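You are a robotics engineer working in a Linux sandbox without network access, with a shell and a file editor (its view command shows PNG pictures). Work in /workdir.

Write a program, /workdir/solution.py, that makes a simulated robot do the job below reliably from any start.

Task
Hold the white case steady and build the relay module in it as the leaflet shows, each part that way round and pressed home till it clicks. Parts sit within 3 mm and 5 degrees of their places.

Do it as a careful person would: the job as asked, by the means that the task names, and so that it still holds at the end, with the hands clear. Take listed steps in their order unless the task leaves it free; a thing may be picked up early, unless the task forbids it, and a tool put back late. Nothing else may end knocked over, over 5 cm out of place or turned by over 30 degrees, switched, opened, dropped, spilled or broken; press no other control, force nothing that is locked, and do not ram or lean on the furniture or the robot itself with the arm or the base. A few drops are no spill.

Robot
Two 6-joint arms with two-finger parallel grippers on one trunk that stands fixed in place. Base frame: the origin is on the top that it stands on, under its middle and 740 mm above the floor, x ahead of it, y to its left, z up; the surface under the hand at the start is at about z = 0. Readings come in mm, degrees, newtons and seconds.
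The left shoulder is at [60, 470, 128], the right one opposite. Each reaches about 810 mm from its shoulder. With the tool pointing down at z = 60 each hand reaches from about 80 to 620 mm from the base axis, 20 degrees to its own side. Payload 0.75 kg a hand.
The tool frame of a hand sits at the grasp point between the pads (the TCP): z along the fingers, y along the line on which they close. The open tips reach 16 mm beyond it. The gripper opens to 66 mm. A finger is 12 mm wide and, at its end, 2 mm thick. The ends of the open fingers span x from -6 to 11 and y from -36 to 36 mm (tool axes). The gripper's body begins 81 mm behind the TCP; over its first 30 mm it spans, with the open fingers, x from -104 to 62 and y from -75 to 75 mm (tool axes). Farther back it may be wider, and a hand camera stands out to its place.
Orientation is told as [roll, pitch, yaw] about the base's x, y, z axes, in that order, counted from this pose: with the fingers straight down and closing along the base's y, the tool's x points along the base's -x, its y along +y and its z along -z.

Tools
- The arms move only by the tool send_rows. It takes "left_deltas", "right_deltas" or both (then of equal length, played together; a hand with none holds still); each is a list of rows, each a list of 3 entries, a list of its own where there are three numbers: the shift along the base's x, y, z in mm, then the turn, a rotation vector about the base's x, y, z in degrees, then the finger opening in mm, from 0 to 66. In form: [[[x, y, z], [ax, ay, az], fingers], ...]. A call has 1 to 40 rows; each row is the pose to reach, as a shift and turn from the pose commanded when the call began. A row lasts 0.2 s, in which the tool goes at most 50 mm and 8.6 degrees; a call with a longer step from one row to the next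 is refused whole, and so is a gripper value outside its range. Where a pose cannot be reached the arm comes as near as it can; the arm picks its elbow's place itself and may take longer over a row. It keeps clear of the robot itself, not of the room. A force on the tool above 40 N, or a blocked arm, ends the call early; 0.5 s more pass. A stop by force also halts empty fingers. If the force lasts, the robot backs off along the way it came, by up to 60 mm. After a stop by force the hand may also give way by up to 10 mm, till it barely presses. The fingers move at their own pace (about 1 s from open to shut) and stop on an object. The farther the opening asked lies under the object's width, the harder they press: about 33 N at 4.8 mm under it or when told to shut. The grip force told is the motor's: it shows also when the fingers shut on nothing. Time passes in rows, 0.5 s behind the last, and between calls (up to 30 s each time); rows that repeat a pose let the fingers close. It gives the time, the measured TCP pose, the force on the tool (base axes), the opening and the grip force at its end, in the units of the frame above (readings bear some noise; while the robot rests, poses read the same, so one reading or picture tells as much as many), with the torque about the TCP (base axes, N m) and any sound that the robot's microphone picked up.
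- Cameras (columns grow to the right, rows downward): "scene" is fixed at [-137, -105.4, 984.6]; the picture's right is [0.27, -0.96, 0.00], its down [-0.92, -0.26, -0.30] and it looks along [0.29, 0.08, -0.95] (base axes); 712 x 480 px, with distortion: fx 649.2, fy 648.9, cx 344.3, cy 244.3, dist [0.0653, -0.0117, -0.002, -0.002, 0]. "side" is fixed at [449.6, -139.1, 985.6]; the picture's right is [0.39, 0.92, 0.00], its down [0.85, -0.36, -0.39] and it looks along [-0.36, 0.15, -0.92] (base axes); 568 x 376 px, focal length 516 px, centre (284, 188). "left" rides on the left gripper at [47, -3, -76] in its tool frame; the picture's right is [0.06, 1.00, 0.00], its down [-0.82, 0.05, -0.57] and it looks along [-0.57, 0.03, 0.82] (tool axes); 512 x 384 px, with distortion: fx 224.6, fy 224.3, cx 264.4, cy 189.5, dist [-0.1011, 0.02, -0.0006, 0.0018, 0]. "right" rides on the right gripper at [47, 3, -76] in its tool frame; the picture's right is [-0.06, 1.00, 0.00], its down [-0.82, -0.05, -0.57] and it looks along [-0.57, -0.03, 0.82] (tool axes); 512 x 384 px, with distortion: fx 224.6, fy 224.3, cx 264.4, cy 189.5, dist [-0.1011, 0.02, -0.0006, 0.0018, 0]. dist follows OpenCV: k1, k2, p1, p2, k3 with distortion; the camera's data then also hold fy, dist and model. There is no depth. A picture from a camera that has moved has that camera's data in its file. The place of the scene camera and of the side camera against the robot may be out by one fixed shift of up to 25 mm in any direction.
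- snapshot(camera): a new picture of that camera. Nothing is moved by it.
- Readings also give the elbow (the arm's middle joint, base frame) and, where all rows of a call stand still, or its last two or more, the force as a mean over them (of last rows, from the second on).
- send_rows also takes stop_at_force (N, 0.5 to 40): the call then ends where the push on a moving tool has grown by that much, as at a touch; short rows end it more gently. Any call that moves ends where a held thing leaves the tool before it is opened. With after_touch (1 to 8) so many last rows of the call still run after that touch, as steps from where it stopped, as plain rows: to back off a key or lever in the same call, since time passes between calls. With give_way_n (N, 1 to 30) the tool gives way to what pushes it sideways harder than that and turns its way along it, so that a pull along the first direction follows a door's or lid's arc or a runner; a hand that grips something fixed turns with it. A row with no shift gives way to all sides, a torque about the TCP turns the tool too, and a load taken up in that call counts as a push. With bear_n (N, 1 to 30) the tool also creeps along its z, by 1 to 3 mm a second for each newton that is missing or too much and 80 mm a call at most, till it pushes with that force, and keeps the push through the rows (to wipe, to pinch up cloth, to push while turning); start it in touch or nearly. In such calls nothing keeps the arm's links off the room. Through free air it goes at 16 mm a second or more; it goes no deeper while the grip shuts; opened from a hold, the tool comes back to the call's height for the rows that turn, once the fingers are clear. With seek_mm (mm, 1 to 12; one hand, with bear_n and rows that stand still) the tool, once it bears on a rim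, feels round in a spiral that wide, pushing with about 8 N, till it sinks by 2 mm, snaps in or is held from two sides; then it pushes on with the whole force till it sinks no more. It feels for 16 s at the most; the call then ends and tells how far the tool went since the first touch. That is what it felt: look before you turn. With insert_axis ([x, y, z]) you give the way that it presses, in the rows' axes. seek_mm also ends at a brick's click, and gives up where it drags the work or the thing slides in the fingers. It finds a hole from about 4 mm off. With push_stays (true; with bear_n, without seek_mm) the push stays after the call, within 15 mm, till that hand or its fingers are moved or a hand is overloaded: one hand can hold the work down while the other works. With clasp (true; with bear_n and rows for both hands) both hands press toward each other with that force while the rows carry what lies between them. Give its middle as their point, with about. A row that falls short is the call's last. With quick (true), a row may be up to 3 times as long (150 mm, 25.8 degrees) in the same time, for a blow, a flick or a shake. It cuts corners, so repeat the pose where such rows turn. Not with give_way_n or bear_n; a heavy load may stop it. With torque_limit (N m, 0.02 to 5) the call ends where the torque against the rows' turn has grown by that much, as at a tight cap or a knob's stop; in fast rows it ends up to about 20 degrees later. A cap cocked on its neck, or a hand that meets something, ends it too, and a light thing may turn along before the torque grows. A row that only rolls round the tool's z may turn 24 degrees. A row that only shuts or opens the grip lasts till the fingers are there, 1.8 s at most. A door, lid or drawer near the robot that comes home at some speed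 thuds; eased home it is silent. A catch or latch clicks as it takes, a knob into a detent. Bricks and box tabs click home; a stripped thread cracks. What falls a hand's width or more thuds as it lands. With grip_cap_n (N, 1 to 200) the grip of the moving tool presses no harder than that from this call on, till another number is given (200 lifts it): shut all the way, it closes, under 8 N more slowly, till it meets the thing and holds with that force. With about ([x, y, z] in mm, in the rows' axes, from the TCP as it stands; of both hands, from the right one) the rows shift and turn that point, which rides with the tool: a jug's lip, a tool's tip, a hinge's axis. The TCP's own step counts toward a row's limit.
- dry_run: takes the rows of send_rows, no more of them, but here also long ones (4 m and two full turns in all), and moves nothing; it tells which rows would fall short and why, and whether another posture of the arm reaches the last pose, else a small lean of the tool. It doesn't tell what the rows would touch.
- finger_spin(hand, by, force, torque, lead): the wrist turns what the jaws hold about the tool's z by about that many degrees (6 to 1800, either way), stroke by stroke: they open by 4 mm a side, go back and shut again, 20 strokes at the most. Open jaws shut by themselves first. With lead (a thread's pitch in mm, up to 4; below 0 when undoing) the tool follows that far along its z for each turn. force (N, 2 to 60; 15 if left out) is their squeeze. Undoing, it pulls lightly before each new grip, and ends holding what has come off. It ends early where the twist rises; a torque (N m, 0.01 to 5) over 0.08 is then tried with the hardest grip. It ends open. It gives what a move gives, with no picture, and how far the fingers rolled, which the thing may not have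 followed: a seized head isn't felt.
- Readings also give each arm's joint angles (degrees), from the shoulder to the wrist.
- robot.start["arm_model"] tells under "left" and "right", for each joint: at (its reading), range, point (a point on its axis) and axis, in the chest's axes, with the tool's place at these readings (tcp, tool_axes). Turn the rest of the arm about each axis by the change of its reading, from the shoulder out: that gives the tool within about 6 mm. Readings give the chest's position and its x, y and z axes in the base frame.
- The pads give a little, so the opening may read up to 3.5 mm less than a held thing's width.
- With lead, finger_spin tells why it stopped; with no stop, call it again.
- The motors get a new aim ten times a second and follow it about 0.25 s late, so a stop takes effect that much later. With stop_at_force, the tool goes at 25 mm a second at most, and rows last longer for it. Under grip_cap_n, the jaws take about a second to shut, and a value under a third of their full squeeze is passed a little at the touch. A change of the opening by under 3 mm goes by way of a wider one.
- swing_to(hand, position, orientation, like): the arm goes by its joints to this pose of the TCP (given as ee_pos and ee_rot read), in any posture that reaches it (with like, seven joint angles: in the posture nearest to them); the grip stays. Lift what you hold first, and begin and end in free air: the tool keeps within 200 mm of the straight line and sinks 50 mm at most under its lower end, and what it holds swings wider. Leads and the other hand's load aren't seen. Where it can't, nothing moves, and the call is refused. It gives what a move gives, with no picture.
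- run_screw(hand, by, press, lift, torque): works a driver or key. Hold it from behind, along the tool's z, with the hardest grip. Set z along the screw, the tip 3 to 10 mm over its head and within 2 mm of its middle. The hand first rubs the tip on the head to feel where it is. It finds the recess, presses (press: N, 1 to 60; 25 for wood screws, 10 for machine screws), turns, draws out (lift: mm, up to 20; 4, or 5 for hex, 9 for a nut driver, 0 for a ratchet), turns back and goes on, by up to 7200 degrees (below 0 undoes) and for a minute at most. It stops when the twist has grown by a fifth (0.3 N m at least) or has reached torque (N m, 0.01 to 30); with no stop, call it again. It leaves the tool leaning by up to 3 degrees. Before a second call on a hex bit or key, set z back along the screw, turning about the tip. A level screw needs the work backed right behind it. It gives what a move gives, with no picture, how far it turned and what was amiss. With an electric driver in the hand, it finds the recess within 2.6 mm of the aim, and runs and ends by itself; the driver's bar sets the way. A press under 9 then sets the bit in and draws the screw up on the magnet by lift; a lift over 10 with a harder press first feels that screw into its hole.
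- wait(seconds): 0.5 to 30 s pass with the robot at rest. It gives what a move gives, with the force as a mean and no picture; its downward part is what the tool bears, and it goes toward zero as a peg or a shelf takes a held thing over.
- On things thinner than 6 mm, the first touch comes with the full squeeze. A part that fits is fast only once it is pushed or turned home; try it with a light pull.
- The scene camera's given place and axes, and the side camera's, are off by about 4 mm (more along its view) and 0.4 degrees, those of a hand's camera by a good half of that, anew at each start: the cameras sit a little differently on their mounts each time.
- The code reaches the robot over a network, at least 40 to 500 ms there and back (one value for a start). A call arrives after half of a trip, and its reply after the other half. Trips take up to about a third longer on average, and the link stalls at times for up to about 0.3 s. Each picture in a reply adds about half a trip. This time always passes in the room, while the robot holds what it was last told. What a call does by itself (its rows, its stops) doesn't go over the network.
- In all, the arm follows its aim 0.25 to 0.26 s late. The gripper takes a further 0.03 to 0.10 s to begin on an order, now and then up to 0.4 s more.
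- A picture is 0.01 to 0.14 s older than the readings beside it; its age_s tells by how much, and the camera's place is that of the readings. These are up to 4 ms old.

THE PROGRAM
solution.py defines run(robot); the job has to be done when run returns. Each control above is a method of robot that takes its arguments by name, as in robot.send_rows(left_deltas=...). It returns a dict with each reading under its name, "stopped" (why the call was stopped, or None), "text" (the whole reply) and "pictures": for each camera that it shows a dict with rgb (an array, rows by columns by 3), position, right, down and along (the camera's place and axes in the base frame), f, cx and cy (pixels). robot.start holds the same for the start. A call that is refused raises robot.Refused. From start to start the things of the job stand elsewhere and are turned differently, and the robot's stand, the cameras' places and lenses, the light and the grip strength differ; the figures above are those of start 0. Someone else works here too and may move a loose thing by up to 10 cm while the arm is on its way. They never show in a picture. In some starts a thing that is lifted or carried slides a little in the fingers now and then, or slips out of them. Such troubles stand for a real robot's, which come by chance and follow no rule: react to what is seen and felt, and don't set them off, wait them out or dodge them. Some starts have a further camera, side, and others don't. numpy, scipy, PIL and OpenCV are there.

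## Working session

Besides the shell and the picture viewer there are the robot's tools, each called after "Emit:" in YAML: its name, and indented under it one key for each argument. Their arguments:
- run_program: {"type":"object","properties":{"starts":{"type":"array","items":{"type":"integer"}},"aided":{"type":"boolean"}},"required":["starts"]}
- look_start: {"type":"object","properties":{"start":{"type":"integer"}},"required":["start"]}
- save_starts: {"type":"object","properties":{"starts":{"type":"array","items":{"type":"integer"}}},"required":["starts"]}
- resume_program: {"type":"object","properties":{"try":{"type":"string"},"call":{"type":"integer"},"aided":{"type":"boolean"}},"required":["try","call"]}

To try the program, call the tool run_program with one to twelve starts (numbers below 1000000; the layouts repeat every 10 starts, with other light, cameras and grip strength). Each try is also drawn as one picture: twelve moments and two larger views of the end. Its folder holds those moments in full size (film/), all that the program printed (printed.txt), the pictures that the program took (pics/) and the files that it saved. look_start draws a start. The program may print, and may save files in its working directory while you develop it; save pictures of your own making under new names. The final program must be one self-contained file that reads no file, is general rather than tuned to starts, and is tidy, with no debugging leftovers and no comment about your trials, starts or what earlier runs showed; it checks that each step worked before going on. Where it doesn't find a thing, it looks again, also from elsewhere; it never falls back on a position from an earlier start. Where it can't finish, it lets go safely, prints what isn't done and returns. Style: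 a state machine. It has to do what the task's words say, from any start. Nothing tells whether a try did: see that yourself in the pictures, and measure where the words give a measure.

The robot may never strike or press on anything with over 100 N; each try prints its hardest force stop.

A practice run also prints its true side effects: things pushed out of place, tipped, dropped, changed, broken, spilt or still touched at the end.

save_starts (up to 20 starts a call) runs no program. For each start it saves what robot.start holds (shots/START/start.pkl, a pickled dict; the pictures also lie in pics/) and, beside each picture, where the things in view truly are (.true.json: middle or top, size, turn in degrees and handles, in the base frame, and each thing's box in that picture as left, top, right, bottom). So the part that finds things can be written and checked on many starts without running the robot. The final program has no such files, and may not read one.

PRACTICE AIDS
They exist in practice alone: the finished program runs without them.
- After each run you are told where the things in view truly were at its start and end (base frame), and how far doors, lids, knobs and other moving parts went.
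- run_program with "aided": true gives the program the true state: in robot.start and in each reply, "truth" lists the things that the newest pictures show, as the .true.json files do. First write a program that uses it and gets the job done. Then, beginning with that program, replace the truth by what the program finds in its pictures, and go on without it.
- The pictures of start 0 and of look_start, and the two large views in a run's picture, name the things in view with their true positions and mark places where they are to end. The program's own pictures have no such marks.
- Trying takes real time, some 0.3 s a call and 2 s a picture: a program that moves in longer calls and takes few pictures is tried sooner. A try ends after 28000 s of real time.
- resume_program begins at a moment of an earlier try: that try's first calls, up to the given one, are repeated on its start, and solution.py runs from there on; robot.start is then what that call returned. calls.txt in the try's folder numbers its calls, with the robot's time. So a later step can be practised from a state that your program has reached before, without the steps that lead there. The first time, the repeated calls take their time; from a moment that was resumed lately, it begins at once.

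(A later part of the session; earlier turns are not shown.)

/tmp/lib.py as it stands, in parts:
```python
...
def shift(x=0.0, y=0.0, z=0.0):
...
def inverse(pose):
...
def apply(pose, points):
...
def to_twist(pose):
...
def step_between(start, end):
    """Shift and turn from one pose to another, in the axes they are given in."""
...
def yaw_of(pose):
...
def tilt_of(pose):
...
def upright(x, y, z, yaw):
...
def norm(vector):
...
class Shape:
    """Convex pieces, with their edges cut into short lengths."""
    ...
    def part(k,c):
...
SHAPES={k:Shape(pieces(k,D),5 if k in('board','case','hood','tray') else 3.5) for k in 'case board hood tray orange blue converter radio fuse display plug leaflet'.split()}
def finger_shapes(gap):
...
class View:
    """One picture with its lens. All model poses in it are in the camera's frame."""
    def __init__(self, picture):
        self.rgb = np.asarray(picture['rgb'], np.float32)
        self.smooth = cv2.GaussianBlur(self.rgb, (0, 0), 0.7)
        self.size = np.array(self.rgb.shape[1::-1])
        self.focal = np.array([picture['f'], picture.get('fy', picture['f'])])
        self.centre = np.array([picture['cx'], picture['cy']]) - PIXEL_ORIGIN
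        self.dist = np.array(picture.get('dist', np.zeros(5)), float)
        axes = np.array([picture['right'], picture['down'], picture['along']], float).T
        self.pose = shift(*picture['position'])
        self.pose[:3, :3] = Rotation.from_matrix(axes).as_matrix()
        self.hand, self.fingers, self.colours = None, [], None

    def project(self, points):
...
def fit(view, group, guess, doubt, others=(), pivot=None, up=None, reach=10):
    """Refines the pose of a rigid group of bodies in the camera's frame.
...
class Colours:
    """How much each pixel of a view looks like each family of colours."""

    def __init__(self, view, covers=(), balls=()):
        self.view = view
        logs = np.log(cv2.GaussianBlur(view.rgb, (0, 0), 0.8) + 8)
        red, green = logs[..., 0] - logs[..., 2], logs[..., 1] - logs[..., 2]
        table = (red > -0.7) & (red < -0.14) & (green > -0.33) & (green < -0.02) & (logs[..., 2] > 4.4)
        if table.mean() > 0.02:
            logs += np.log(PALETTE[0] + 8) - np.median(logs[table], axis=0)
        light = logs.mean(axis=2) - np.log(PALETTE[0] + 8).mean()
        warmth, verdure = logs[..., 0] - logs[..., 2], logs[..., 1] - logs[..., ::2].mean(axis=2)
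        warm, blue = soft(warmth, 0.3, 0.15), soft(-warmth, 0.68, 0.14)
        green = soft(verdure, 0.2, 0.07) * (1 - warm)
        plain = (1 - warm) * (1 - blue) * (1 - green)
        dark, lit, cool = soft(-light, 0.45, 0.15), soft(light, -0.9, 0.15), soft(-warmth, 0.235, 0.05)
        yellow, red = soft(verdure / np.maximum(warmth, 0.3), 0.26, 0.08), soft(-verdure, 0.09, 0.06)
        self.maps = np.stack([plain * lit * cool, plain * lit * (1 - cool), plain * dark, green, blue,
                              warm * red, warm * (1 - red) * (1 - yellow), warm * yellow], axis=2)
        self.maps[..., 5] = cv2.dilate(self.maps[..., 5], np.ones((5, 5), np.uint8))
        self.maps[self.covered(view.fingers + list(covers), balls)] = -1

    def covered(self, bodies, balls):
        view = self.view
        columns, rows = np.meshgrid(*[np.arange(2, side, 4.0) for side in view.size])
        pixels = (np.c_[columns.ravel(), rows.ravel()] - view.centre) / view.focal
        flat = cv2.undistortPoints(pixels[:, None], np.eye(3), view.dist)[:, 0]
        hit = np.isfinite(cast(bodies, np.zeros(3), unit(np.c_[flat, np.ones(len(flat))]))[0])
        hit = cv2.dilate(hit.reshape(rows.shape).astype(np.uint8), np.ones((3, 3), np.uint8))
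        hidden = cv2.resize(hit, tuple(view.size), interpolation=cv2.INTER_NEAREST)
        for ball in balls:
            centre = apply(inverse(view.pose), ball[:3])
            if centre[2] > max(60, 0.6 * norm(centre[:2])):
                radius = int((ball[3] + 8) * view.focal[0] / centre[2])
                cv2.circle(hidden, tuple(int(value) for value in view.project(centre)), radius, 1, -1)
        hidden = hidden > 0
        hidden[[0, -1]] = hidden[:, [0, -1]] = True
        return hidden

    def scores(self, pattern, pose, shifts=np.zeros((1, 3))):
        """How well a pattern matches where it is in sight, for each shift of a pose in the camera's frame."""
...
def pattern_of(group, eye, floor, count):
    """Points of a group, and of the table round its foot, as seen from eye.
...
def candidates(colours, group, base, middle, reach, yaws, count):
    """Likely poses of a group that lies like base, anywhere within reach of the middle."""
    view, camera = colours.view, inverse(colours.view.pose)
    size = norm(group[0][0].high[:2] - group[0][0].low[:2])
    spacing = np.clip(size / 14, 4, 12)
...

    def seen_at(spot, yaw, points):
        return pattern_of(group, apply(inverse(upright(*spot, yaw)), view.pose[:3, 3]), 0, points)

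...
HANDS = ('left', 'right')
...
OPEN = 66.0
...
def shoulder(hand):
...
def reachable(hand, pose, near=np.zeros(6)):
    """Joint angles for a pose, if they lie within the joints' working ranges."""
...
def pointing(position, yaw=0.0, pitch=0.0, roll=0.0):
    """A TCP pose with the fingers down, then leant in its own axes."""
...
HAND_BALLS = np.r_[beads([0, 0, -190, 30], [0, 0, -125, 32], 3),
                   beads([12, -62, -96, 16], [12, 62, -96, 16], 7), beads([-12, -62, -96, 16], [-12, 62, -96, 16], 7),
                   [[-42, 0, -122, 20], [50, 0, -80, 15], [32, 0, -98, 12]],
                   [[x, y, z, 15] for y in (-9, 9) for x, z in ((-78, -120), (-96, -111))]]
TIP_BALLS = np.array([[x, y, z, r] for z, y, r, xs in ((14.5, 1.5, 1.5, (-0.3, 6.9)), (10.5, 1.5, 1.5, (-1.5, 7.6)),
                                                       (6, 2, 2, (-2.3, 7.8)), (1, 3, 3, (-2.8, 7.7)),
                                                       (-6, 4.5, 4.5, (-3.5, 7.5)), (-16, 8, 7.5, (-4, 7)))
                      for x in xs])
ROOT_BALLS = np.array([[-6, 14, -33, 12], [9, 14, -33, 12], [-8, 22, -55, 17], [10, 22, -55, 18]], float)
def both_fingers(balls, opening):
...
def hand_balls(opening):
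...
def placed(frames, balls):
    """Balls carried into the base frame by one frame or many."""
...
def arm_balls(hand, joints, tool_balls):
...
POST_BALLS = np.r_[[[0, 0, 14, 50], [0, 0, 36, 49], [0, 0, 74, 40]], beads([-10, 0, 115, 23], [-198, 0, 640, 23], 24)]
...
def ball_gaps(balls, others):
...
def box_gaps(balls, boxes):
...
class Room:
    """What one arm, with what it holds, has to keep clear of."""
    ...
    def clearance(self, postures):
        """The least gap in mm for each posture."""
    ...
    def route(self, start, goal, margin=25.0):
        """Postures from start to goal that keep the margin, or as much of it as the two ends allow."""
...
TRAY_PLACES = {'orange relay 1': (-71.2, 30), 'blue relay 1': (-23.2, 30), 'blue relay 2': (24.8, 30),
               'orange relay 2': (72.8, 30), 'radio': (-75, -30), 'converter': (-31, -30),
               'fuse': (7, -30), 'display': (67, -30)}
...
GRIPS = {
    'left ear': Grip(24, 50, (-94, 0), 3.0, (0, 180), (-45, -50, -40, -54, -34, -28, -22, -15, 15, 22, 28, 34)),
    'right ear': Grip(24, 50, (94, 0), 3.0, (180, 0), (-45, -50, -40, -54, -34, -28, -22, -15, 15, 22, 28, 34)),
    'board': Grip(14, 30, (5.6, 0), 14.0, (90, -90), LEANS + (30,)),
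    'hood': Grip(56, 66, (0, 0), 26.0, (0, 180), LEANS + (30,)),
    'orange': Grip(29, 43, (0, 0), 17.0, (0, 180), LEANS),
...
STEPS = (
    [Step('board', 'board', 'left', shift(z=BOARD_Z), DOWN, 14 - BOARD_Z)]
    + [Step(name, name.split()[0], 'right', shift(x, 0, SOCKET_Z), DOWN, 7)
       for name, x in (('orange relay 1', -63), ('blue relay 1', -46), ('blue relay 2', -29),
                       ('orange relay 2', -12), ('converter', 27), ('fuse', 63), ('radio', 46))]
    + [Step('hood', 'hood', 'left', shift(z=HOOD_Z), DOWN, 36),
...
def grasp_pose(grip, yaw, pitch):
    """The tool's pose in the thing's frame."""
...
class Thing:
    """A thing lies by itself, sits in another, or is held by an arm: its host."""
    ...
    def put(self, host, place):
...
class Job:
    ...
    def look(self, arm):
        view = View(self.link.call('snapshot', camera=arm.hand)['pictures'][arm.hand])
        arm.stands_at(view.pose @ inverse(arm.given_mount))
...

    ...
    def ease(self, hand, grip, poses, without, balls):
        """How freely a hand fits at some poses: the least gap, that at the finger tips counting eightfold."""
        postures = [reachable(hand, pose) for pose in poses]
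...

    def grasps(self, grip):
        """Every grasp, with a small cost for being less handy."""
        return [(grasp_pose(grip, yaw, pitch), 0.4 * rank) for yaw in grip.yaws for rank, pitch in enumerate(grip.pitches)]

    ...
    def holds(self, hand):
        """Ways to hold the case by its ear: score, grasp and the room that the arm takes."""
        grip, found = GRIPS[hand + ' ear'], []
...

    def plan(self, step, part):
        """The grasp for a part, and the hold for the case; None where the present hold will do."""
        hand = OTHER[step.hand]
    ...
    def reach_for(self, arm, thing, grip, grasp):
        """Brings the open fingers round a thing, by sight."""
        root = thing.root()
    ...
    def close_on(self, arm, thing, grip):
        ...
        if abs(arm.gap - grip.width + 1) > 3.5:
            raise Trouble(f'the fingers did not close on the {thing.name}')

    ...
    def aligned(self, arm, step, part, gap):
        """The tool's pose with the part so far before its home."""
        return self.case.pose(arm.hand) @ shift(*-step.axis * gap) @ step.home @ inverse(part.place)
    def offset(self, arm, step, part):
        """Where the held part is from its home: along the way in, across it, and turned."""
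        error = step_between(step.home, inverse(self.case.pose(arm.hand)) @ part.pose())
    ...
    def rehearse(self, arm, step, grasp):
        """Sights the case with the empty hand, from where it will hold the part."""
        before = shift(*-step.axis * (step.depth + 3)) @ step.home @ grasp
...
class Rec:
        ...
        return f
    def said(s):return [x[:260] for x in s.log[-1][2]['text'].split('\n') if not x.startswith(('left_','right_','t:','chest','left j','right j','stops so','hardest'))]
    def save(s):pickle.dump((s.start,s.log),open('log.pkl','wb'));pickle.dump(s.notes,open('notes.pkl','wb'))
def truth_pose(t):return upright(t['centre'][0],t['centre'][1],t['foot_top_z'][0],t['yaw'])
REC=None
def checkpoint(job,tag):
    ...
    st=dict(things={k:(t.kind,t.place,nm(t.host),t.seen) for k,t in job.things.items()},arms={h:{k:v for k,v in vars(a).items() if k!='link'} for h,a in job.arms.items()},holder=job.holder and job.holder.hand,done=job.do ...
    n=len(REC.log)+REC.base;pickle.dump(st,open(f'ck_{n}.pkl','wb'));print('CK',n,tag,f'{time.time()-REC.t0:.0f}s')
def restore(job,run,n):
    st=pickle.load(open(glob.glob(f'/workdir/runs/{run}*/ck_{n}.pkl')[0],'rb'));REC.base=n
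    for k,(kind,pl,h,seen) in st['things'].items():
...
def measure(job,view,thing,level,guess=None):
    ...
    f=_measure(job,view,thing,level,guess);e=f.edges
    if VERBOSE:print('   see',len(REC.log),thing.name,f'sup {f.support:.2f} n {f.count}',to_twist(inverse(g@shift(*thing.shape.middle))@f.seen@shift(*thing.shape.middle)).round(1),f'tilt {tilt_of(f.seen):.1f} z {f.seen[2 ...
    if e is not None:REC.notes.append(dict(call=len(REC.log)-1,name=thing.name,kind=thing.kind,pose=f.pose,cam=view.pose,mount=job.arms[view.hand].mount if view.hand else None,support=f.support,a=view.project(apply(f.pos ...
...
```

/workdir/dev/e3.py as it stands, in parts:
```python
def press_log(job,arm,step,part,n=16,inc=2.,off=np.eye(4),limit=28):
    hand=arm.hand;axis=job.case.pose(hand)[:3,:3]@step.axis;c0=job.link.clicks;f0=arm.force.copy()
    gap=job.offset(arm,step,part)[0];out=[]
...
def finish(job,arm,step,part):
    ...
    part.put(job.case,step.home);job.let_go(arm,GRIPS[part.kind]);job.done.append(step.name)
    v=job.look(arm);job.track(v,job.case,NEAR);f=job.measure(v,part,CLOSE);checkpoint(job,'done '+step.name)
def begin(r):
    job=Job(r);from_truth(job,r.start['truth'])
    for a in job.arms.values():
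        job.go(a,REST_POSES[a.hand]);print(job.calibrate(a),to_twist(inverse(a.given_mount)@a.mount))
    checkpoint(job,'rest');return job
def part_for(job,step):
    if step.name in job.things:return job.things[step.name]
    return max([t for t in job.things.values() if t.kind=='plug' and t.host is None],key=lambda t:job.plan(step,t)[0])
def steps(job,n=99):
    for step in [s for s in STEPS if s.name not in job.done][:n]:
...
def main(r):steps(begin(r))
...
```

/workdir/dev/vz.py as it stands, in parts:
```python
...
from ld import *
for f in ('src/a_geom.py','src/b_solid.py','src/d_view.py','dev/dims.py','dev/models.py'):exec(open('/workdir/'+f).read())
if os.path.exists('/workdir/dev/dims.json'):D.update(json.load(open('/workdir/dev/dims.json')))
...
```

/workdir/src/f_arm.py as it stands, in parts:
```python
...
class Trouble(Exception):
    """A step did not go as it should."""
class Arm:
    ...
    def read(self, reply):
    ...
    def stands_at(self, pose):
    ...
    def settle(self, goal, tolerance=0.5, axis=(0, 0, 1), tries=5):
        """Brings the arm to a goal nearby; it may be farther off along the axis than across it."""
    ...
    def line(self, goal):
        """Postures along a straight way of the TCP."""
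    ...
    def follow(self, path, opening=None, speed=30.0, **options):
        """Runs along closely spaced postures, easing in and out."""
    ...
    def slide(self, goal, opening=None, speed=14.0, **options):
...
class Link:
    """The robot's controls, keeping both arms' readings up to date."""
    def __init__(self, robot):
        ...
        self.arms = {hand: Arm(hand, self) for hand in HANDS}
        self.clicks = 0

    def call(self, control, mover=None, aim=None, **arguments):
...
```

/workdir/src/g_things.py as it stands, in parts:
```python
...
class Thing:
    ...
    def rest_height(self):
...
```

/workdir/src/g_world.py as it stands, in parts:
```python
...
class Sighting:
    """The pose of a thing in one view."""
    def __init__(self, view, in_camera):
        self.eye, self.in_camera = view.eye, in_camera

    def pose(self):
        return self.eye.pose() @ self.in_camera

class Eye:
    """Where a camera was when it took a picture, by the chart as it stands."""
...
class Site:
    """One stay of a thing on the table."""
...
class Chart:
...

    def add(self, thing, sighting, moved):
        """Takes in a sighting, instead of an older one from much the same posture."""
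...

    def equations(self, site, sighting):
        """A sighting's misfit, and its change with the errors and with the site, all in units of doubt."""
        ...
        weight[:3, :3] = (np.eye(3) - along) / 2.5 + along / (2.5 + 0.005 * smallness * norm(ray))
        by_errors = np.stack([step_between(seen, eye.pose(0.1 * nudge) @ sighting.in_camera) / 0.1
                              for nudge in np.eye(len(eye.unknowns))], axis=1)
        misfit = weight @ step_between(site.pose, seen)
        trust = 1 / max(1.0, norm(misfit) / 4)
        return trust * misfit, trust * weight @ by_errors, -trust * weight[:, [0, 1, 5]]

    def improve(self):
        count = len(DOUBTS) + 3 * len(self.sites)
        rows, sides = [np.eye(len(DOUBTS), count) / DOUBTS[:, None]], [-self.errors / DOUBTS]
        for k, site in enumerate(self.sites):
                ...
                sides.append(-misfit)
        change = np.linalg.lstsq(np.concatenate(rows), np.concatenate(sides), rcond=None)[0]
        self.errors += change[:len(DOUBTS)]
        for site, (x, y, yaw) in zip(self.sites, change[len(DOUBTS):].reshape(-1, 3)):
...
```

```bash
cd /workdir; python - <<'EOF'
p='src/g_world.py';s=open(p).read()
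i=s.index("    def add(self");j=s.index("    def equations(")
s=s[:i]+'''    def add(self, thing, sighting):
        """Takes in a sighting, instead of an older one from much the same posture. Tells if the thing has moved."""
        eye, site = sighting.eye, thing.site
        if site:
            kept = self.errors.copy(), [other.pose.copy() for other in self.sites], site.sightings
            cost = self.improve()
            site.sightings = [sighting] + site.sightings
            self.improve()
            if self.improve() < cost + 30:
                site.sightings = [sighting] + [
                    old for old in kept[2]
                    if old.eye.source != eye.source or (eye.arm and np.abs(old.eye.reading - eye.reading).max() > 15)]
                self.improve()
                return False
            self.errors, poses, site.sightings = kept
            for other, pose in zip(self.sites, poses):
                other.pose[:] = pose
        pose = sighting.pose()
        thing.put(None, upright(*pose[:2, 3], thing.rest_height(), yaw_of(pose)))
        thing.site = Site(thing.place, norm(thing.shape.high - thing.shape.low), [sighting])
        self.sites.append(thing.site)
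        self.improve()
        return site is not None

'''+s[j:]
s=s.replace('''        misfit = weight @ step_between(site.pose, seen)
        trust = 1 / max(1.0, norm(misfit) / 4)
        return trust * misfit, trust * weight @ by_errors, -trust * weight[:, [0, 1, 5]]
''','''        return weight @ step_between(site.pose, seen), weight @ by_errors, -weight[:, [0, 1, 5]]
''').replace('''    def improve(self):
''','''    def improve(self):
        """One step of least squares; gives the misfit that is left."""
''').replace('''        change = np.linalg.lstsq(np.concatenate(rows), np.concatenate(sides), rcond=None)[0]
''','''        rows, sides = np.concatenate(rows), np.concatenate(sides)
        change = np.linalg.lstsq(rows, sides, rcond=None)[0]
''')
s+="        return norm(rows @ change - sides) ** 2\n"
s=s.replace('''        by_errors = np.stack([step_between(seen, eye.pose(0.1 * nudge) @ sighting.in_camera) / 0.1
                              for nudge in np.eye(len(eye.unknowns))], axis=1)
        return weight @ step_between(site.pose, seen), weight @ by_errors,''','''        return weight @ step_between(site.pose, seen), weight @ sighting.rates,''')
s=s.replace('''        self.eye, self.in_camera = view.eye, in_camera
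''','''        self.eye, self.in_camera = view.eye, in_camera
        self.rates = np.stack([step_between(self.pose(), self.eye.pose(0.1 * nudge) @ in_camera) / 0.1
                               for nudge in np.eye(len(self.eye.unknowns))], axis=1)
''')
open(p,'w').write(s)

p='src/d_view.py';s=open(p).read()
s=s.replace('''        self.pose = shift(*picture['position'])
        self.pose[:3, :3] = Rotation.from_matrix(axes).as_matrix()
        self.hand, self.fingers, self.colours = None, [], None
''','''        self.given = shift(*picture['position'])
        self.given[:3, :3] = Rotation.from_matrix(axes).as_matrix()
        self.eye, self.fingers, self.colours = None, [], None

    @property
    def pose(self):
        return self.eye.pose() if self.eye else self.given
''')
open(p,'w').write(s)

p='src/d_wsearch.py';s=open(p).read()
s=s.replace("""        for ball in balls:
            centre = apply(inverse(view.pose), ball[:3])
""","""        for centre, ball in zip(apply(inverse(view.pose), balls[:, :3]), balls):
""").replace("def __init__(self, view, covers=(), balls=()):","def __init__(self, view, covers, balls):").replace("view.fingers + list(covers)","view.fingers + covers")
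s=s.replace("""    view, camera = colours.view, inverse(colours.view.pose)
""","""    view, camera, eye = colours.view, inverse(colours.view.pose), colours.view.pose[:3, 3]
""").replace("view.pose[:3, 3]), 0, points)","eye), 0, points)")
open(p,'w').write(s)
EOF
cat > src/h_job.py <<'EOF'
# ----------------------------------------------------------------------------
# The bench: what is where, how the arms get about, and how things are found.
# ----------------------------------------------------------------------------

OTHER = {'left': 'right', 'right': 'left'}
REST_POSES = {'left': pointing((230, 290, 230), -45), 'right': pointing((230, -290, 230), 45)}
LOOKOUT_HEIGHT = 150.0
SCAN = [(x, y) for x in (190, 60, -60, 300) for y in (0, -150, 170, -300, 310)]
TABLE = (150, 0), (260, 420)
WIDE = ([4, 4, 6, 2.5, 2.5, 2], 22)
NEAR = ([3, 3, 3, 1.5, 1.5, 1.5], 14)
STEADY = ([1.5, 1.5, 1.5, 0.2, 0.2, 0.5], 9)
CLOSE = ([1.2, 1.2, 1.2, 0.7, 0.7, 0.7], 7)
ALL_YAWS = np.arange(0, 360, 12.0)
GOOD_FIT, GOOD_FIND = 0.5, 0.42


class Missing(Trouble):
    """A thing is not where it should be."""

    def __init__(self, thing):
        super().__init__(f'the {thing.name} is not where it was')
        self.thing = thing


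def above(pose, height):
    return shift(z=height) @ pose


class Bench:
    def __init__(self, robot):
        self.link = Link(robot)
        self.arms = self.link.arms
        self.chart = Chart(self.arms)
        self.things = {kind: Thing(kind, kind) for kind in ('case', 'board', 'hood', 'tray', 'leaflet', 'rails')}
        self.case, self.tray = self.things['case'], self.things['tray']
        for name, (x, y) in TRAY_PLACES.items():
            self.things[name] = Thing(name, name.split()[0], shift(x, y, 5), self.tray)
        self.plugs = [Thing(f'plug {k + 1}', 'plug') for k in range(4)]
        self.things.update({plug.name: plug for plug in self.plugs})
        self.holder = None

    def known(self):
        return [thing for thing in self.things.values() if thing.root().place is not None]

    def load(self, arm):
        return next((thing for thing in self.things.values() if thing.host is arm), None)

    def group(self, thing):
        """The shapes of a thing and of all that sits in it, with their places in its frame."""
        return [(thing.shape, np.eye(4))] + [(part.shape, part.place) for part in self.things.values() if part.host is thing]

    # -- getting about ---------------------------------------------------------

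    def tool_balls(self, arm, opening=None):
        load = self.load(arm)
        balls = hand_balls(max(arm.gap, opening or 0))
        return np.r_[balls, load.balls()] if load else balls

    def boxes(self, without=()):
        return [box for thing in self.known() if thing not in without and not isinstance(thing.host, Arm)
                for box in thing.boxes()]

    def room(self, arm, opening=None):
        other = self.arms[OTHER[arm.hand]]
        return Room(arm.hand, self.tool_balls(arm, opening), self.boxes(),
                    arm_balls(other.hand, other.joints, self.tool_balls(other)))

    def go(self, arm, pose, opening=None):
        """Takes the hand to a pose in free air."""
        goal = reachable(arm.hand, pose)
        path = None if goal is None else self.room(arm, opening).route(arm.joints, goal)
        if path is None:
            raise Trouble(f'no free way for the {arm.hand} arm')
        arm.follow(path, opening)

    def lookout(self, arm, point, height=LOOKOUT_HEIGHT):
        """A roomy pose, near the arm's posture, from which its camera sees a point on the table."""
        room, best = self.room(arm, OPEN), (-np.inf, None)
        for yaw, pitch in itertools.product(range(-180, 180, 20), (10, -10, -25)):
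            pose = pointing((*point, 10), yaw, pitch) @ shift(15, 0, -height)
            joints = reachable(arm.hand, pose)
            if joints is not None and joints[4] > 20:
                gap = room.clearance(joints)[0]
                score = min(gap, 50) - 0.1 * abs(joints[5]) - 0.03 * norm(joints - arm.joints) + 0.3 * pitch
                best = max(best, (score if gap > 20 else -np.inf, pose), key=lambda pair: pair[0])
        return best[1]

    # -- looking ---------------------------------------------------------------

    def snapshot(self, camera):
        return View(self.link.call('snapshot', camera=camera)['pictures'][camera])

    def overviews(self):
        """A new view from each fixed camera."""
        views = {camera: self.snapshot(camera) for camera in self.link.fixed_cameras}
        for camera, view in views.items():
            view.eye = Eye(self.chart, camera, view.given)
        return list(views.values())

    def look(self, arm):
        view = self.snapshot(arm.hand)
        arm.stands_at(view.given @ inverse(arm.given_mount))
        view.eye = Eye(self.chart, arm.hand, view.given, arm)
        view.fingers = [(shape, inverse(arm.mount)) for shape in finger_shapes(arm.gap)]
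        return view

    def calibrate(self, arm):
        """Finds how the hand's camera sits against the open fingers."""
        view = self.snapshot(arm.hand)
        arm.given_mount = inverse(arm.read_pose) @ view.given
        tips, roots = finger_shapes(arm.gap)
        guess = inverse(arm.given_mount)
        found = fit(view, [(tips, np.eye(4))], guess, [2, 2, 3, 0.25, 0.25, 0.25], [(roots, guess)],
                    pivot=arm.given_mount, reach=14)
        arm.mount = inverse(found.pose) if found.support > 0.7 else arm.given_mount
        return found.support > 0.7

    def measure(self, view, thing, level, guess=None):
        """Fits a thing near where it is expected."""
        camera, arm, (doubt, reach) = inverse(view.pose), view.eye.arm, level
        others = [(other.shape, camera @ other.pose(arm)) for other in self.known()
                  if thing not in (other, other.host) and other.shape and other.kind != 'leaflet']
        guess = camera @ (thing.pose(arm) if guess is None else guess)
        found = fit(view, self.group(thing), guess, doubt, others, up=camera[:3, 2], reach=reach)
        if reach > 10:
            found = fit(view, self.group(thing), found.pose, CLOSE[0], others, up=camera[:3, 2], reach=CLOSE[1])
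        found.seen = view.pose @ found.pose
        return found

    def colours(self, view):
        if view.colours is None:
            loads = [(load.shape, inverse(view.pose) @ load.pose()) for load in map(self.load, self.arms.values()) if load]
            balls = [arm_balls(arm.hand, arm.joints, hand_balls(arm.gap))
                     for arm in self.arms.values() if arm is not view.eye.arm]
            view.colours = Colours(view, loads, np.concatenate([POST_BALLS, *balls]))
        return view.colours

    def rate(self, view, thing, guess):
        """Fits a thing near a guess, and tells how well edges and colours bear that out."""
        found = self.measure(view, thing, WIDE, guess)
        pattern = pattern_of(self.group(thing), inverse(found.pose)[:3, 3], -thing.rest_height(), 400)
        found.quality = min(found.support, 1.2) * self.colours(view).scores(pattern, found.pose)[0]
        return found

    def is_taken(self, thing, pose):
        """Whether another thing is known to lie there."""
        centre = np.r_[apply(pose, thing.shape.middle), 0.0]
        boxes = [box for other in self.known() if other.root() is not thing and other.kind != 'rails'
                 and not isinstance(other.host, Arm) for box in other.boxes()]
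        return box_gaps(centre[None], boxes)[0] < 6

    def search(self, view, thing, middle, reach, yaws=ALL_YAWS, count=3):
        """The likeliest places of a thing that lies on the table, the best first."""
        guesses = candidates(self.colours(view), self.group(thing), shift(z=thing.rest_height()), middle, reach, yaws, count)
        guesses = [(score, pose) for score, pose in guesses if not self.is_taken(thing, pose)]
        found = [self.rate(view, thing, pose) for score, pose in guesses if score > max(0.5, guesses[0][0] - 0.15)]
        return sorted(found, key=lambda one: -one.quality)

    def note(self, view, thing, found, charted=True):
        """Takes a fit for true. Tells if a thing that lies by itself has moved."""
        arm = view.eye.arm
        if isinstance(thing.host, Arm):
            thing.place = arm.mount @ found.pose
        elif thing.host:
            thing.place = inverse(thing.host.pose(arm)) @ view.pose @ found.pose
        else:
            sighting = Sighting(view, found.pose)
            moved = charted and self.chart.add(thing, sighting)
            thing.seen[arm] = sighting
            thing.seen.pop(None, None)
            return moved
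        return False

    def track(self, view, thing, level):
        """Follows a thing that should be very near where it was last seen."""
        found = self.measure(view, thing, level)
        if found.support < GOOD_FIT and level is not WIDE:
            found = self.measure(view, thing, WIDE)
        if found.support < GOOD_FIT:
            raise Missing(thing)
        self.note(view, thing, found, charted=False)

    def spot(self, view, thing):
        """Finds a thing again that should lie about where it was. Tells if it has moved."""
        found = [self.rate(view, thing, thing.pose())]
        if found[0].quality < 0.62:
            found += self.search(view, thing, thing.pose()[:2, 3], 40, yaw_of(thing.pose()) + np.arange(-24, 25, 8), 2)
        best = max(found, key=lambda one: one.quality)
        if best.quality < GOOD_FIND:
            raise Missing(thing)
        return self.note(view, thing, best)

    def look_round(self, thing, point):
        """Looks for a thing round a point with the nearer free hand."""
        for hand in sorted(HANDS, key=lambda hand: norm(shoulder(hand)[:2] - point)):
            arm = self.arms[hand]
            pose = None if arm is self.holder or self.load(arm) else self.lookout(arm, point)
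            if pose is not None:
                self.go(arm, pose, OPEN)
                view = self.look(arm)
                found = self.search(view, thing, point, 160, count=6 if thing.kind == 'plug' else 3)
                if found and found[0].quality > GOOD_FIND:
                    self.note(view, thing, found[0])
                    return True
                return False
        return False

    def find(self, thing, views):
        """Finds a thing by a hand's camera: where the fixed cameras suggest, else all over the table."""
        hints = [(found, view) for view in views
                 for found in self.search(view, thing, *TABLE, count=10 if thing.kind == 'plug' else 4)]
        hints = sorted((hint for hint in hints if hint[0].quality > 0.25), key=lambda hint: -hint[0].quality)
        tried = []
        for point in [found.seen[:2, 3] for found, _ in hints] + [np.array(point, float) for point in SCAN]:
            if all(norm(point - other) > 50 for other in tried):
                tried.append(point)
                if self.look_round(thing, point):
                    break
        else:
            raise Trouble(f'the {thing.name} is nowhere to be seen')
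        for view in views:
            for found in [found for found, source in hints if source is view]:
                error = step_between(thing.pose(), view.pose @ found.pose)
                if found.quality > GOOD_FIND and norm(error[:2]) < 60 and norm(error[3:]) < 15:
                    self.chart.confirm(thing, Sighting(view, found.pose))
                    break

    def find_leaflet(self, views):
        leaflet = self.things['leaflet']
        found = [(found, view) for view in views
                 for found in self.search(view, leaflet, (450, 0), (170, 220), np.arange(-132, -47, 6.0))]
        best, view = max(found, key=lambda pair: pair[0].quality, default=(None, None))
        if best and best.quality > GOOD_FIND:
            self.note(view, leaflet, best)
        return leaflet.place is not None
EOF
cat > src/i_work.py <<'EOF'
# ----------------------------------------------------------------------------
# The handwork: choosing grasps, holding the case, and putting a part in.
# ----------------------------------------------------------------------------

STANDOFF = 50.0
ROOMY = 20.0


def viewpoint(grasp):
    """Where the hand first looks at what it is going to grasp."""
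    return above(grasp @ shift(z=-45), 18)


class Worker(Bench):
    def ease(self, hand, grip, poses, without, balls):
        """How freely a hand fits at some poses: the least gap, that at the finger tips counting eightfold."""
        postures = [reachable(hand, pose) for pose in poses]
        if any(joints is None for joints in postures):
            return -np.inf
        boxes = self.boxes(without)
        room = Room(hand, np.r_[HAND_BALLS, both_fingers(ROOT_BALLS, grip.opening)], boxes, balls)
        tips = placed(np.array(poses), np.r_[both_fingers(TIP_BALLS, grip.width), both_fingers(TIP_BALLS, grip.opening)])
        tip_gap = min(box_gaps(tips, room.boxes).min(), ball_gaps(tips, room.balls).min() - 4)
        wrist = np.abs(np.array(postures)[:, 4]).min()
        return min(room.clearance(postures).min(), 8 * tip_gap, 1.5 * wrist, ROOMY)

    def grasps(self, grip):
        """Every grasp, with a small cost for being less handy."""
        return [(grasp_pose(grip, yaw, pitch), 0.4 * rank) for yaw in grip.yaws for rank, pitch in enumerate(grip.pitches)]

    def best_grasp(self, step, part, holder_balls):
        grip, home = GRIPS[step.kind], self.case.pose() @ step.home
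        before = self.case.pose() @ shift(*-step.axis * (step.depth + 14)) @ step.home
        scored = []
        for grasp, cost in self.grasps(grip):
            poses = [part.pose() @ grasp, above(part.pose() @ grasp, STANDOFF), viewpoint(part.pose() @ grasp),
                     home @ grasp, before @ grasp, above(before @ grasp, 40)]
            scored.append((self.ease(step.hand, grip, poses, [part], holder_balls) - cost, grasp))
        return max(scored, key=lambda pair: pair[0])

    def holds(self, hand):
        """Ways to hold the case by its ear: score, grasp and the room that the arm takes."""
        grip, found = GRIPS[hand + ' ear'], []
        for grasp, cost in self.grasps(grip):
            pose = self.case.pose() @ grasp
            poses = [pose, above(pose, STANDOFF), viewpoint(pose)]
            score = self.ease(hand, grip, poses, [self.case], np.zeros((0, 4))) - cost / 2
            if score > 0:
                found.append((score, grasp, arm_balls(hand, reachable(hand, pose), hand_balls(grip.width))))
        return sorted(found, key=lambda hold: -hold[0])

    def plan(self, step, part):
        """The grasp for a part, and the hold for the case; None where the present hold will do."""
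        hand = OTHER[step.hand]
        best = (-np.inf, None, None)
        if self.holder is self.arms[hand]:
            score, grasp = self.best_grasp(step, part, arm_balls(hand, self.holder.joints, hand_balls(24)))
            best = (score + 6, grasp, None)
        for hold_score, hold, balls in self.holds(hand):
            if hold_score > best[0] + 1:
                score, grasp = self.best_grasp(step, part, balls)
                best = max(best, (min(score, hold_score), grasp, hold), key=lambda plan: plan[0])
        return best

    def reach_for(self, arm, thing, grip, grasp):
        """Brings the open fingers round a thing, by sight."""
        root, planned = thing.root(), thing.pose()
        self.go(arm, viewpoint(planned @ grasp), OPEN)
        self.spot(self.look(arm), root)
        if norm(step_between(planned, thing.pose())) > 15:
            raise Trouble(f'the {root.name} has moved')
        height = thing.shape.high[2] - grip.tips_z + 7 if thing is not self.case else 16
        arm.slide(above(thing.pose(arm) @ grasp, height), grip.opening)
        view = self.look(arm)
        self.track(view, root, NEAR)
        if thing is not root:
            self.track(view, thing, STEADY)
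        arm.settle(above(thing.pose(arm) @ grasp, height), 1.5, tries=2)
        arm.slide(above(thing.pose(arm) @ grasp, 1.0), speed=8)
        arm.settle(thing.pose(arm) @ grasp, 0.8, tries=3)

    def close_on(self, arm, thing, grip):
        arm.grip(0)
        if abs(arm.gap - grip.width + 1) > 3.5:
            raise Trouble(f'the fingers did not close on the {thing.name}')

    def hold_case(self, arm, hold):
        grip = GRIPS[arm.hand + ' ear']
        self.reach_for(arm, self.case, grip, hold)
        self.close_on(arm, self.case, grip)
        self.holder = arm

    def let_go(self, arm, grip):
        arm.grip(grip.opening)
        arm.slide(above(arm.pose, STANDOFF))

    def free_case(self):
        if self.holder:
            arm, self.holder = self.holder, None
            self.let_go(arm, GRIPS[arm.hand + ' ear'])

    def pick(self, arm, part, grasp):
        grip = GRIPS[part.kind]
        self.reach_for(arm, part, grip, grasp)
        self.close_on(arm, part, grip)
        pose = inverse(arm.pose) @ part.pose(arm)
        part.put(arm, shift(y=-apply(pose, [*grip.middle, grip.tips_z])[1]) @ pose)
        arm.slide(above(arm.pose, 12), speed=5)
        arm.slide(above(arm.pose, STANDOFF - 12))
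        self.track(self.look(arm), part, NEAR)

    def aligned(self, arm, step, part, gap):
        """The tool's pose with the part so far before its home."""
        return self.case.pose(arm) @ shift(*-step.axis * gap) @ step.home @ inverse(part.place)

    def offset(self, arm, step, part):
        """Where the held part is from its home: along the way in, across it, and turned."""
        error = step_between(step.home, inverse(self.case.pose(arm)) @ part.pose())
        along = error[:3] @ step.axis
        return -along, error[:3] - along * step.axis, error[3:]

    def rehearse(self, arm, step, grasp):
        """Sights the case with the empty hand, from where it will hold the part."""
        before = shift(*-step.axis * (step.depth + 3)) @ step.home @ grasp
        self.go(arm, above(self.case.pose() @ before, 45), OPEN)
        self.spot(self.look(arm), self.case)
        arm.slide(above(self.case.pose(arm) @ before, 12))
        self.track(self.look(arm), self.case, NEAR)

    def line_up(self, arm, step, part):
        self.go(arm, above(self.aligned(arm, step, part, step.depth + 14), 40))
        if step.kind not in REHEARSED:
            self.spot(self.look(arm), self.case)
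        axis = self.case.pose(arm)[:3, :3] @ step.axis
        arm.slide(self.aligned(arm, step, part, step.depth + 8))
        for _ in range(6):
            view = self.look(arm)
            self.track(view, part, CLOSE)
            self.track(view, self.case, STEADY)
            gap, across, turned = self.offset(arm, step, part)
            print('  offset', round(gap, 1), across, turned)
            if gap < step.depth + 4.5 and norm(across) < 0.7 and norm(turned) < 1.0:
                return
            arm.settle(self.aligned(arm, step, part, step.depth + 3), 0.5, axis, tries=3)


REHEARSED = ('board', 'hood', 'plug')
EOF
python - <<'EOF'
p='/workdir/src/g_world.py';s=open(p).read()
i=s.index("    def add(self");j=s.index("    def equations(")
s=s[:i]+'''    def confirm(self, thing, sighting):
        """Takes in a sighting that agrees with a thing's site, instead of older ones from much the same posture."""
        eye, site, cost = sighting.eye, thing.site, self.improve()
        errors, poses, older = self.errors.copy(), [other.pose.copy() for other in self.sites], site.sightings
        site.sightings = [sighting] + older
        self.improve()
        agrees = self.improve() < cost + 30
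        if agrees:
            site.sightings = [sighting] + [old for old in older if old.eye.source != eye.source
                                           or (eye.arm and np.abs(old.eye.reading - eye.reading).max() > 15)]
        else:
            self.errors, site.sightings = errors, older
            for other, pose in zip(self.sites, poses):
                other.pose[:] = pose
        self.improve()
        return agrees

    def add(self, thing, sighting):
        """Takes in any sighting; where it does not agree, the thing gets a new site."""
        if thing.site is None or not self.confirm(thing, sighting):
            pose = sighting.pose()
            thing.put(None, upright(*pose[:2, 3], thing.rest_height(), yaw_of(pose)))
            thing.site = Site(thing.place, norm(thing.shape.high - thing.shape.low), [sighting])
            self.sites.append(thing.site)
            self.improve()

'''+s[j:]
open(p,'w').write(s)
p='/workdir/src/h_job.py';s=open(p).read()
s=s.replace('''        """Takes a fit for true. Tells if a thing that lies by itself has moved."""''','''        """Takes a fit for true."""''').replace('''            moved = charted and self.chart.add(thing, sighting)
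            thing.seen[arm] = sighting
            thing.seen.pop(None, None)
            return moved
        return False
''','''            if charted:
                self.chart.add(thing, sighting)
            if arm:
                thing.seen[arm] = sighting
''').replace(" Tells if it has moved.","").replace("        return self.note(view, thing, best)","        self.note(view, thing, best)")
open(p,'w').write(s)
p='/workdir/src/f_arm.py';s=open(p).read()
s=s.replace("        self.clicks = 0\n","        self.fixed_cameras = [camera for camera in ('scene', 'side') if camera in robot.start['pictures']]\n        self.clicks = 0\n")
open(p,'w').write(s)
EOF
cat > dev/mkexp.sh <<'EOF'
cd /workdir; (echo "import sys"; cat src/a_geom.py src/b_solid.py dev/dims.py; echo "D.update($(cat dev/dims.json))"; cat dev/models.py dev/c_models.py src/[d-z]_*.py dev/exp_head.py "$@") > ${OUT:-solution.py}
EOF
cat > dev/exp_head.py <<'EOF'
import pickle,time,json,glob,traceback,io
np.set_printoptions(precision=1,suppress=True,linewidth=200)
Job=globals().get('Job',Worker)
class Rec:
    def __init__(s,r):s.r=r;s.start=r.start;s.log=[];s.Refused=r.Refused;s.notes=[];s.base=0;s.t0=time.time()
    def __getattr__(s,n):
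        def f(**k):
            r=getattr(s.r,n)(**k);s.log.append((n,k,r))
            if s.said() not in([],['taken']):print('  !',len(s.log),s.said())
            return r
        return f
    def said(s):return [x[:260] for x in s.log[-1][2]['text'].split('\n') if not x.startswith(('left_','right_','t:','chest','left j','right j','stops so','hardest'))]
    def save(s):pickle.dump((s.start,s.log),open('log.pkl','wb'));pickle.dump(s.notes,open('notes.pkl','wb'))
def truth_pose(t):return upright(t['centre'][0],t['centre'][1],t['foot_top_z'][0],t['yaw'])
REC=None
class Pk(pickle.Pickler):
    def persistent_id(s,o):
        if o is REC:return ('robot',)
        if isinstance(o,Shape):return ('shape',next(k for k,v in SHAPES.items() if v is o))
        if isinstance(o,Step):return ('step',STEPS_INDEX[o.name])
        if isinstance(o,type) and globals().get(o.__name__) is o and o.__module__==Shape.__module__:return ('class',o.__name__)
STEPS_INDEX={s.name:k for k,s in enumerate(STEPS)}
class Unpk(pickle.Unpickler):
    def persistent_load(s,p):return REC if p[0]=='robot' else SHAPES[p[1]] if p[0]=='shape' else STEPS[p[1]] if p[0]=='step' else globals()[p[1]]
def checkpoint(job,tag):
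    n=len(REC.log)+REC.base;r,job.link.reply=job.link.reply,None
    Pk(open(f'ck_{n}.pkl','wb'),4).dump(job);job.link.reply=r;print('CK',n,f'({len(REC.log)})',tag,f'{time.time()-REC.t0:.0f}s')
def restore(run,n):
    job=Unpk(open(glob.glob(f'/workdir/runs/{run}*/ck_{n}.pkl')[0],'rb')).load();REC.base=n;job.link.reply=REC.start;job.__class__=Job;return job
_measure=Bench.measure
def measure(job,view,thing,level,guess=None):
    g=thing.pose(view.eye.arm) if guess is None else guess
    f=_measure(job,view,thing,level,guess);e=f.edges
    if VERBOSE>(guess is not None):print('   see',len(REC.log),thing.name,f'sup {f.support:.2f} n {f.count}',to_twist(inverse(g@shift(*thing.shape.middle))@f.seen@shift(*thing.shape.middle)).round(1),f'tilt {tilt_of(f.seen):.1f} z {f.seen[2,3]:.1f}')
    call=max([i for i,x in enumerate(REC.log) if x[0]=='snapshot' and x[1]['camera']==view.eye.source],default=-1)
    if e is not None:REC.notes.append(dict(call=call,name=thing.name,kind=thing.kind,pose=f.pose,cam=view.given,mount=view.eye.arm and view.eye.arm.mount,given_mount=view.eye.arm and view.eye.arm.given_mount,support=f.support,a=view.project(apply(f.pose,e.points-e.halves*.5)).astype('f4'),b=view.project(apply(f.pose,e.points+e.halves*.5)).astype('f4'),w=e.weight.astype('f2')))
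    return f
Bench.measure=measure
_rate=Bench.rate
def rate(job,view,thing,guess):
    f=_rate(job,view,thing,guess)
    if VERBOSE:print(f'   rate {len(REC.log)} {view.eye.source} {thing.name} q {f.quality:.2f} sup {f.support:.2f} at',f.seen[:3,3].round(0),f'{yaw_of(f.seen):.0f} tilt {tilt_of(f.seen):.1f}')
    return f
Bench.rate=rate
VERBOSE=1
def from_truth(job,T):
    n=0
    for t in T:
        k=t['name'].split()[-1]
        if k in('case','board','hood','leaflet'):job.things[k].place=truth_pose(t)
        if k=='display':job.tray.place=truth_pose(t)@shift(-67,30,-5)
        if k=='plug':job.plugs[n].place=truth_pose(t);n+=1
    job.things['rails'].place=job.things['board'].place@shift(z=-12)
def report(job):
    print(' chart',job.chart.errors[:12],job.chart.errors[24:],[(t.name,*[round(float(x)) for x in(*t.place[:2,3],yaw_of(t.place))]) for t in job.known() if t.host is None and t.kind!='rails'])
def run(robot):
    global REC
    REC=r=Rec(robot)
    try:main(r)
    except Exception:traceback.print_exc(limit=-4,file=sys.stdout)
    finally:r.save()
EOF
python - <<'EOF'
p='/workdir/dev/e3.py';s=open(p).read()
s=s.replace("hand=arm.hand;axis","hand=arm;axis")
i=s.index("def begin");j=s.index("def part_for")
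s=s[:i]+'''def begin(r):
    job=Job(r);job.done=[]
    for a in job.arms.values():
        job.go(a,REST_POSES[a.hand]);print(job.calibrate(a),to_twist(inverse(a.given_mount)@a.mount))
    V=job.overviews();job.find_leaflet(V)
    for k in('tray','case','board','hood'):job.find(job.things[k],V);report(job)
    job.things['rails'].place=job.things['board'].place@shift(z=-12)
    checkpoint(job,'surveyed');return job
'''+s[j:]
s=s.replace("    return max([t for t in job.things.values() if t.kind=='plug' and t.host is None]","""    if any(p.place is None for p in job.plugs):
        job.go(job.arms['right'],REST_POSES['right']);V=job.overviews()
        for p in job.plugs:job.find(p,V)
        report(job);checkpoint(job,'plugs')
    return max([t for t in job.things.values() if t.kind=='plug' and t.host is None]""")
s=s.replace("f=job.measure(v,part,CLOSE);","f=job.measure(v,part,CLOSE);report(job);")
open(p,'w').write(s)
EOF
cat > dev/replay.py <<'EOF'
"""offline: job+view at a snapshot call of a run"""
import pickle,glob,json,time,sys
exec(open('/tmp/lib.py').read())
from mont import mont
class Fake:
    def __init__(s,start):s.start=start;s.Refused=Exception;s.log=[];s.notes=[];s.base=0;s.t0=time.time()
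def logof(run):return pickle.load(open(sorted(glob.glob(f'/workdir/runs/{run}*'))[0]+'/log.pkl','rb'))
def at(run,call,ck):
    global REC
    s,l=logof(run);REC=r=Fake(s);job=restore(*ck)
    for n,k,rep in l[:call]:
        if 'left_ee_pos' in rep:
            for a in job.arms.values():a.read(rep)
    if l[call-1][0]!='snapshot':return job,None
    r.snapshot=lambda camera:l[call-1][2]
    cam=l[call-1][1]['camera']
    if cam in HANDS:return job,job.look(job.arms[cam])
    v=job.snapshot(cam);v.eye=Eye(job.chart,cam,v.given);return job,v
def draw(view,fits,sc=1.5,gamma=.75):
    o=cv2.resize((255*(view.rgb[...,::-1]/255)**gamma).astype(np.uint8),None,fx=sc,fy=sc,interpolation=cv2.INTER_CUBIC)
    for f in fits:
        e=f.edges
        if e is None:continue
        a=view.project(apply(f.pose,e.points-e.halves*.5));b=view.project(apply(f.pose,e.points+e.halves*.5))
        for p,q,w in zip(a,b,e.weight):cv2.line(o,tuple(np.round(((p+.5)*sc-.5)*16).astype(int)),tuple(np.round(((q+.5)*sc-.5)*16).astype(int)),(0,255,255) if w>.45 else (0,0,255),1,cv2.LINE_AA,4)
    return o
EOF
sh dev/mkexp.sh dev/e3.py; python -c "
exec(open('solution.py').read())"
```

```text
(no output)
```

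Emit:
run_program:
  starts: [16]
  aided: true

```text
start 16: the program ran to its end; ended at 313 s after 263 calls; force stops 0; side effects: rm case is still touched; rm relay3 is still touched; picture: runs/018_start16/film.png
truly, at the start (base frame, mm): white module case middle [187.0, 30.0, 7.0], turned -67.0 degrees; green relay board middle [-15.0, 231.0, 28.0], turned -110.0 degrees; orange relay middle [266.0, -163.0, 21.0], turned -88.0 degrees; blue relay middle [269.0, -259.0, 21.0], turned -88.0 degrees; blue relay middle [267.0, -211.0, 21.0], turned -88.0 degrees; orange relay middle [270.0, -307.0, 21.0], turned -88.0 degrees; silver converter module middle [207.0, -205.0, 20.0], turned -88.0 degrees; red radio module middle [206.0, -161.0, 22.0], turned -88.0 degrees; yellow fuse middle [208.0, -243.0, 19.0], turned -88.0 degrees; grey module hood middle [196.0, 259.0, 24.0], turned -121.0 degrees; black display middle [210.0, -303.0, 15.0], turned -88.0 degrees; green terminal plug middle [89.0, -126.0, 7.0], turned -95.0 degrees; green terminal plug middle [42.0, -226.0, 7.0], turned -57.0 degrees; green terminal plug middle [7.0, -300.0, 7.0], turned 81.0 degrees; green terminal plug middle [-43.0, -245.0, 7.0], turned 82.0 degrees; leaflet middle [445.0, -12.0, 133.0], turned -97.0 degrees
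truly, at the end (base frame, mm): white module case middle [192.0, 31.0, 7.0], turned -67.0 degrees; green relay board middle [192.0, 31.0, 24.0], turned -67.0 degrees; orange relay middle [168.0, 89.0, 28.0], turned -67.0 degrees; blue relay middle [181.0, 58.0, 28.0], turned -69.0 degrees; blue relay middle [175.0, 73.0, 28.0], turned -67.0 degrees; orange relay middle [192.0, 40.0, 35.0], turned -67.0 degrees; silver converter module middle [206.0, -206.0, 20.0], turned -89.0 degrees; red radio module middle [205.0, -162.0, 22.0], turned -89.0 degrees; yellow fuse middle [206.0, -244.0, 19.0], turned -89.0 degrees; grey module hood middle [198.0, 262.0, 24.0], turned -120.0 degrees; black display middle [207.0, -304.0, 15.0], turned -89.0 degrees; green terminal plug middle [89.0, -126.0, 7.0], turned -95.0 degrees; green terminal plug middle [42.0, -226.0, 7.0], turned -57.0 degrees; green terminal plug middle [7.0, -300.0, 7.0], turned 81.0 degrees; green terminal plug middle [-43.0, -245.0, 7.0], turned 82.0 degrees; plate rest middle [-15.0, 231.0, 6.0], turned -110.0 degrees
-0.2 -0.1  0.5 -0.2  0.2 -0.4] tilt 1.4 z 11.3
 chart [-0.3  0.2  0.  -0.7  3.5 -2.   0.7 -0.1  0.6  1.1 -0.7 -1.9] [-7.3 12.6 -4.1] [('case', 180, 31, -67), ('hood', 188, 258, -121), ('tray', 233, -234, -88), ('leaflet', 438, -11, -97)]
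CK 208 (208) done blue relay 2 262s
plan orange relay 2 23.09375528668281 y180p-12 -
   rate 210 right tray q 0.70 sup 0.80 at [ 234. -235.    1.] -89 tilt 1.2
   see 212 tray sup 0.77 n 355 [ 0.5  0.6 -0.7  0.2 -0.2 -0.2] tilt 1.4 z 0.1
   see 212 orange relay 2 sup 0.90 n 36 [-0.3 -0.7 -2.4 -0.   0.  -0.1] tilt 1.4 z 4.6
   see 218 orange relay 2 sup 0.75 n 35 [-6.4  1.  -6.7 -0.7  1.7 -0.4] tilt 0.4 z 46.8
CK 218 (218) picked 278s
   rate 220 right case q 0.64 sup 0.84 at [182.  30.  -1.] -67 tilt 0.9
   see 222 orange relay 2 sup 0.77 n 36 [-0.1  0.3 -0.3  0.   0.4 -0. ] tilt 1.0 z 27.0
   see 222 case sup 0.80 n 507 [ 0.   0.3 -0.  -0.1  0.3 -0.1] tilt 1.2 z -0.9
  offset 16.7 [-2.6  1.8  0. ] [0.3 0.2 0.2]
   see 226 orange relay 2 sup 0.67 n 34 [-0.1 -2.3 -0.1 -0.1  0.2 -0. ] tilt 1.5 z 20.7
   see 226 case sup 0.78 n 512 [ 0.1  0.   0.1 -0.   0.2  0.1] tilt 1.3 z -0.9
  offset 10.3 [-1.7 -2.5  0. ] [-0.   0.4  0.1]
   see 230 orange relay 2 sup 0.63 n 38 [-0.   2.3  0.1  0.   0.2 -0.1] tilt 1.5 z 22.9
   see 230 case sup 0.78 n 516 [ 0.1  0.2  0.3  0.   0.1 -0.1] tilt 1.3 z -0.6
  offset 12.4 [-1.5  6.4  0. ] [ 0.   0.4 -0.6]
   see 234 orange relay 2 sup 0.74 n 34 [-0.1 -0.8 -0.1  0.1  0.3  0.1] tilt 1.7 z 20.6
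   see 234 case sup 0.81 n 507 [ 0.3 -0.2  0.   0.   0.1 -0. ] tilt 1.4 z -0.6
  offset 9.9 [-1.7 -1.   0. ] [-0.2  0.3 -0.1]
   see 238 orange relay 2 sup 0.72 n 33 [ 0.2  0.8  0.1  0.1 -0.   0. ] tilt 1.2 z 21.7
   see 238 case sup 0.79 n 516 [ 0.7  1.1  0.  -0.1  0.1  0.5] tilt 1.5 z -0.6
  offset 11.1 [-1.1  0.9  0. ] [ 0.2 -0.2 -0.6]
   see 241 orange relay 2 sup 0.74 n 32 [-0.2  0.  -0.2 -0.   0.1  0.1] tilt 1.1 z 20.5
   see 241 case sup 0.79 n 514 [ 0.6 -0.1  0.2 -0.   0.1  0.1] tilt 1.6 z -0.4
  offset 9.6 [-1.3  1.3  0. ] [ 0.5 -0.3  0.1]
CK 244 (244) lined 307s
  push 9.8(0.4)5N 8.2(0.3)2N 7.3(0.5)3N 3.1(0.7)5N 2.2(0.7)2N 1.9(1.3)13N 1.9(1.9)7N 1.7(2.8)16N 1.7(3.1)13N 1.6(3.5)17N 1.3(4.2)18N 1.1(4.9)20N 0.8(5.3)22N 0.7(5.5)23N 0.8(5.9)26N 0.9(6.3)26N 0.8(6.9)28N 0.8(7.7)28N
   see 263 case sup 0.77 n 499 [-1.5  1.1 -0.9  0.1 -0.2  0.2] tilt 1.5 z -1.3
   see 263 orange relay 2 sup 0.81 n 24 [ 0.8 -1.   1.2 -0.1 -0.3 -0.1] tilt 2.4 z 12.5
after 2.5420084205706495 [-2.7  4.6  0. ] [ 1.5  1.5 -0.3]
```

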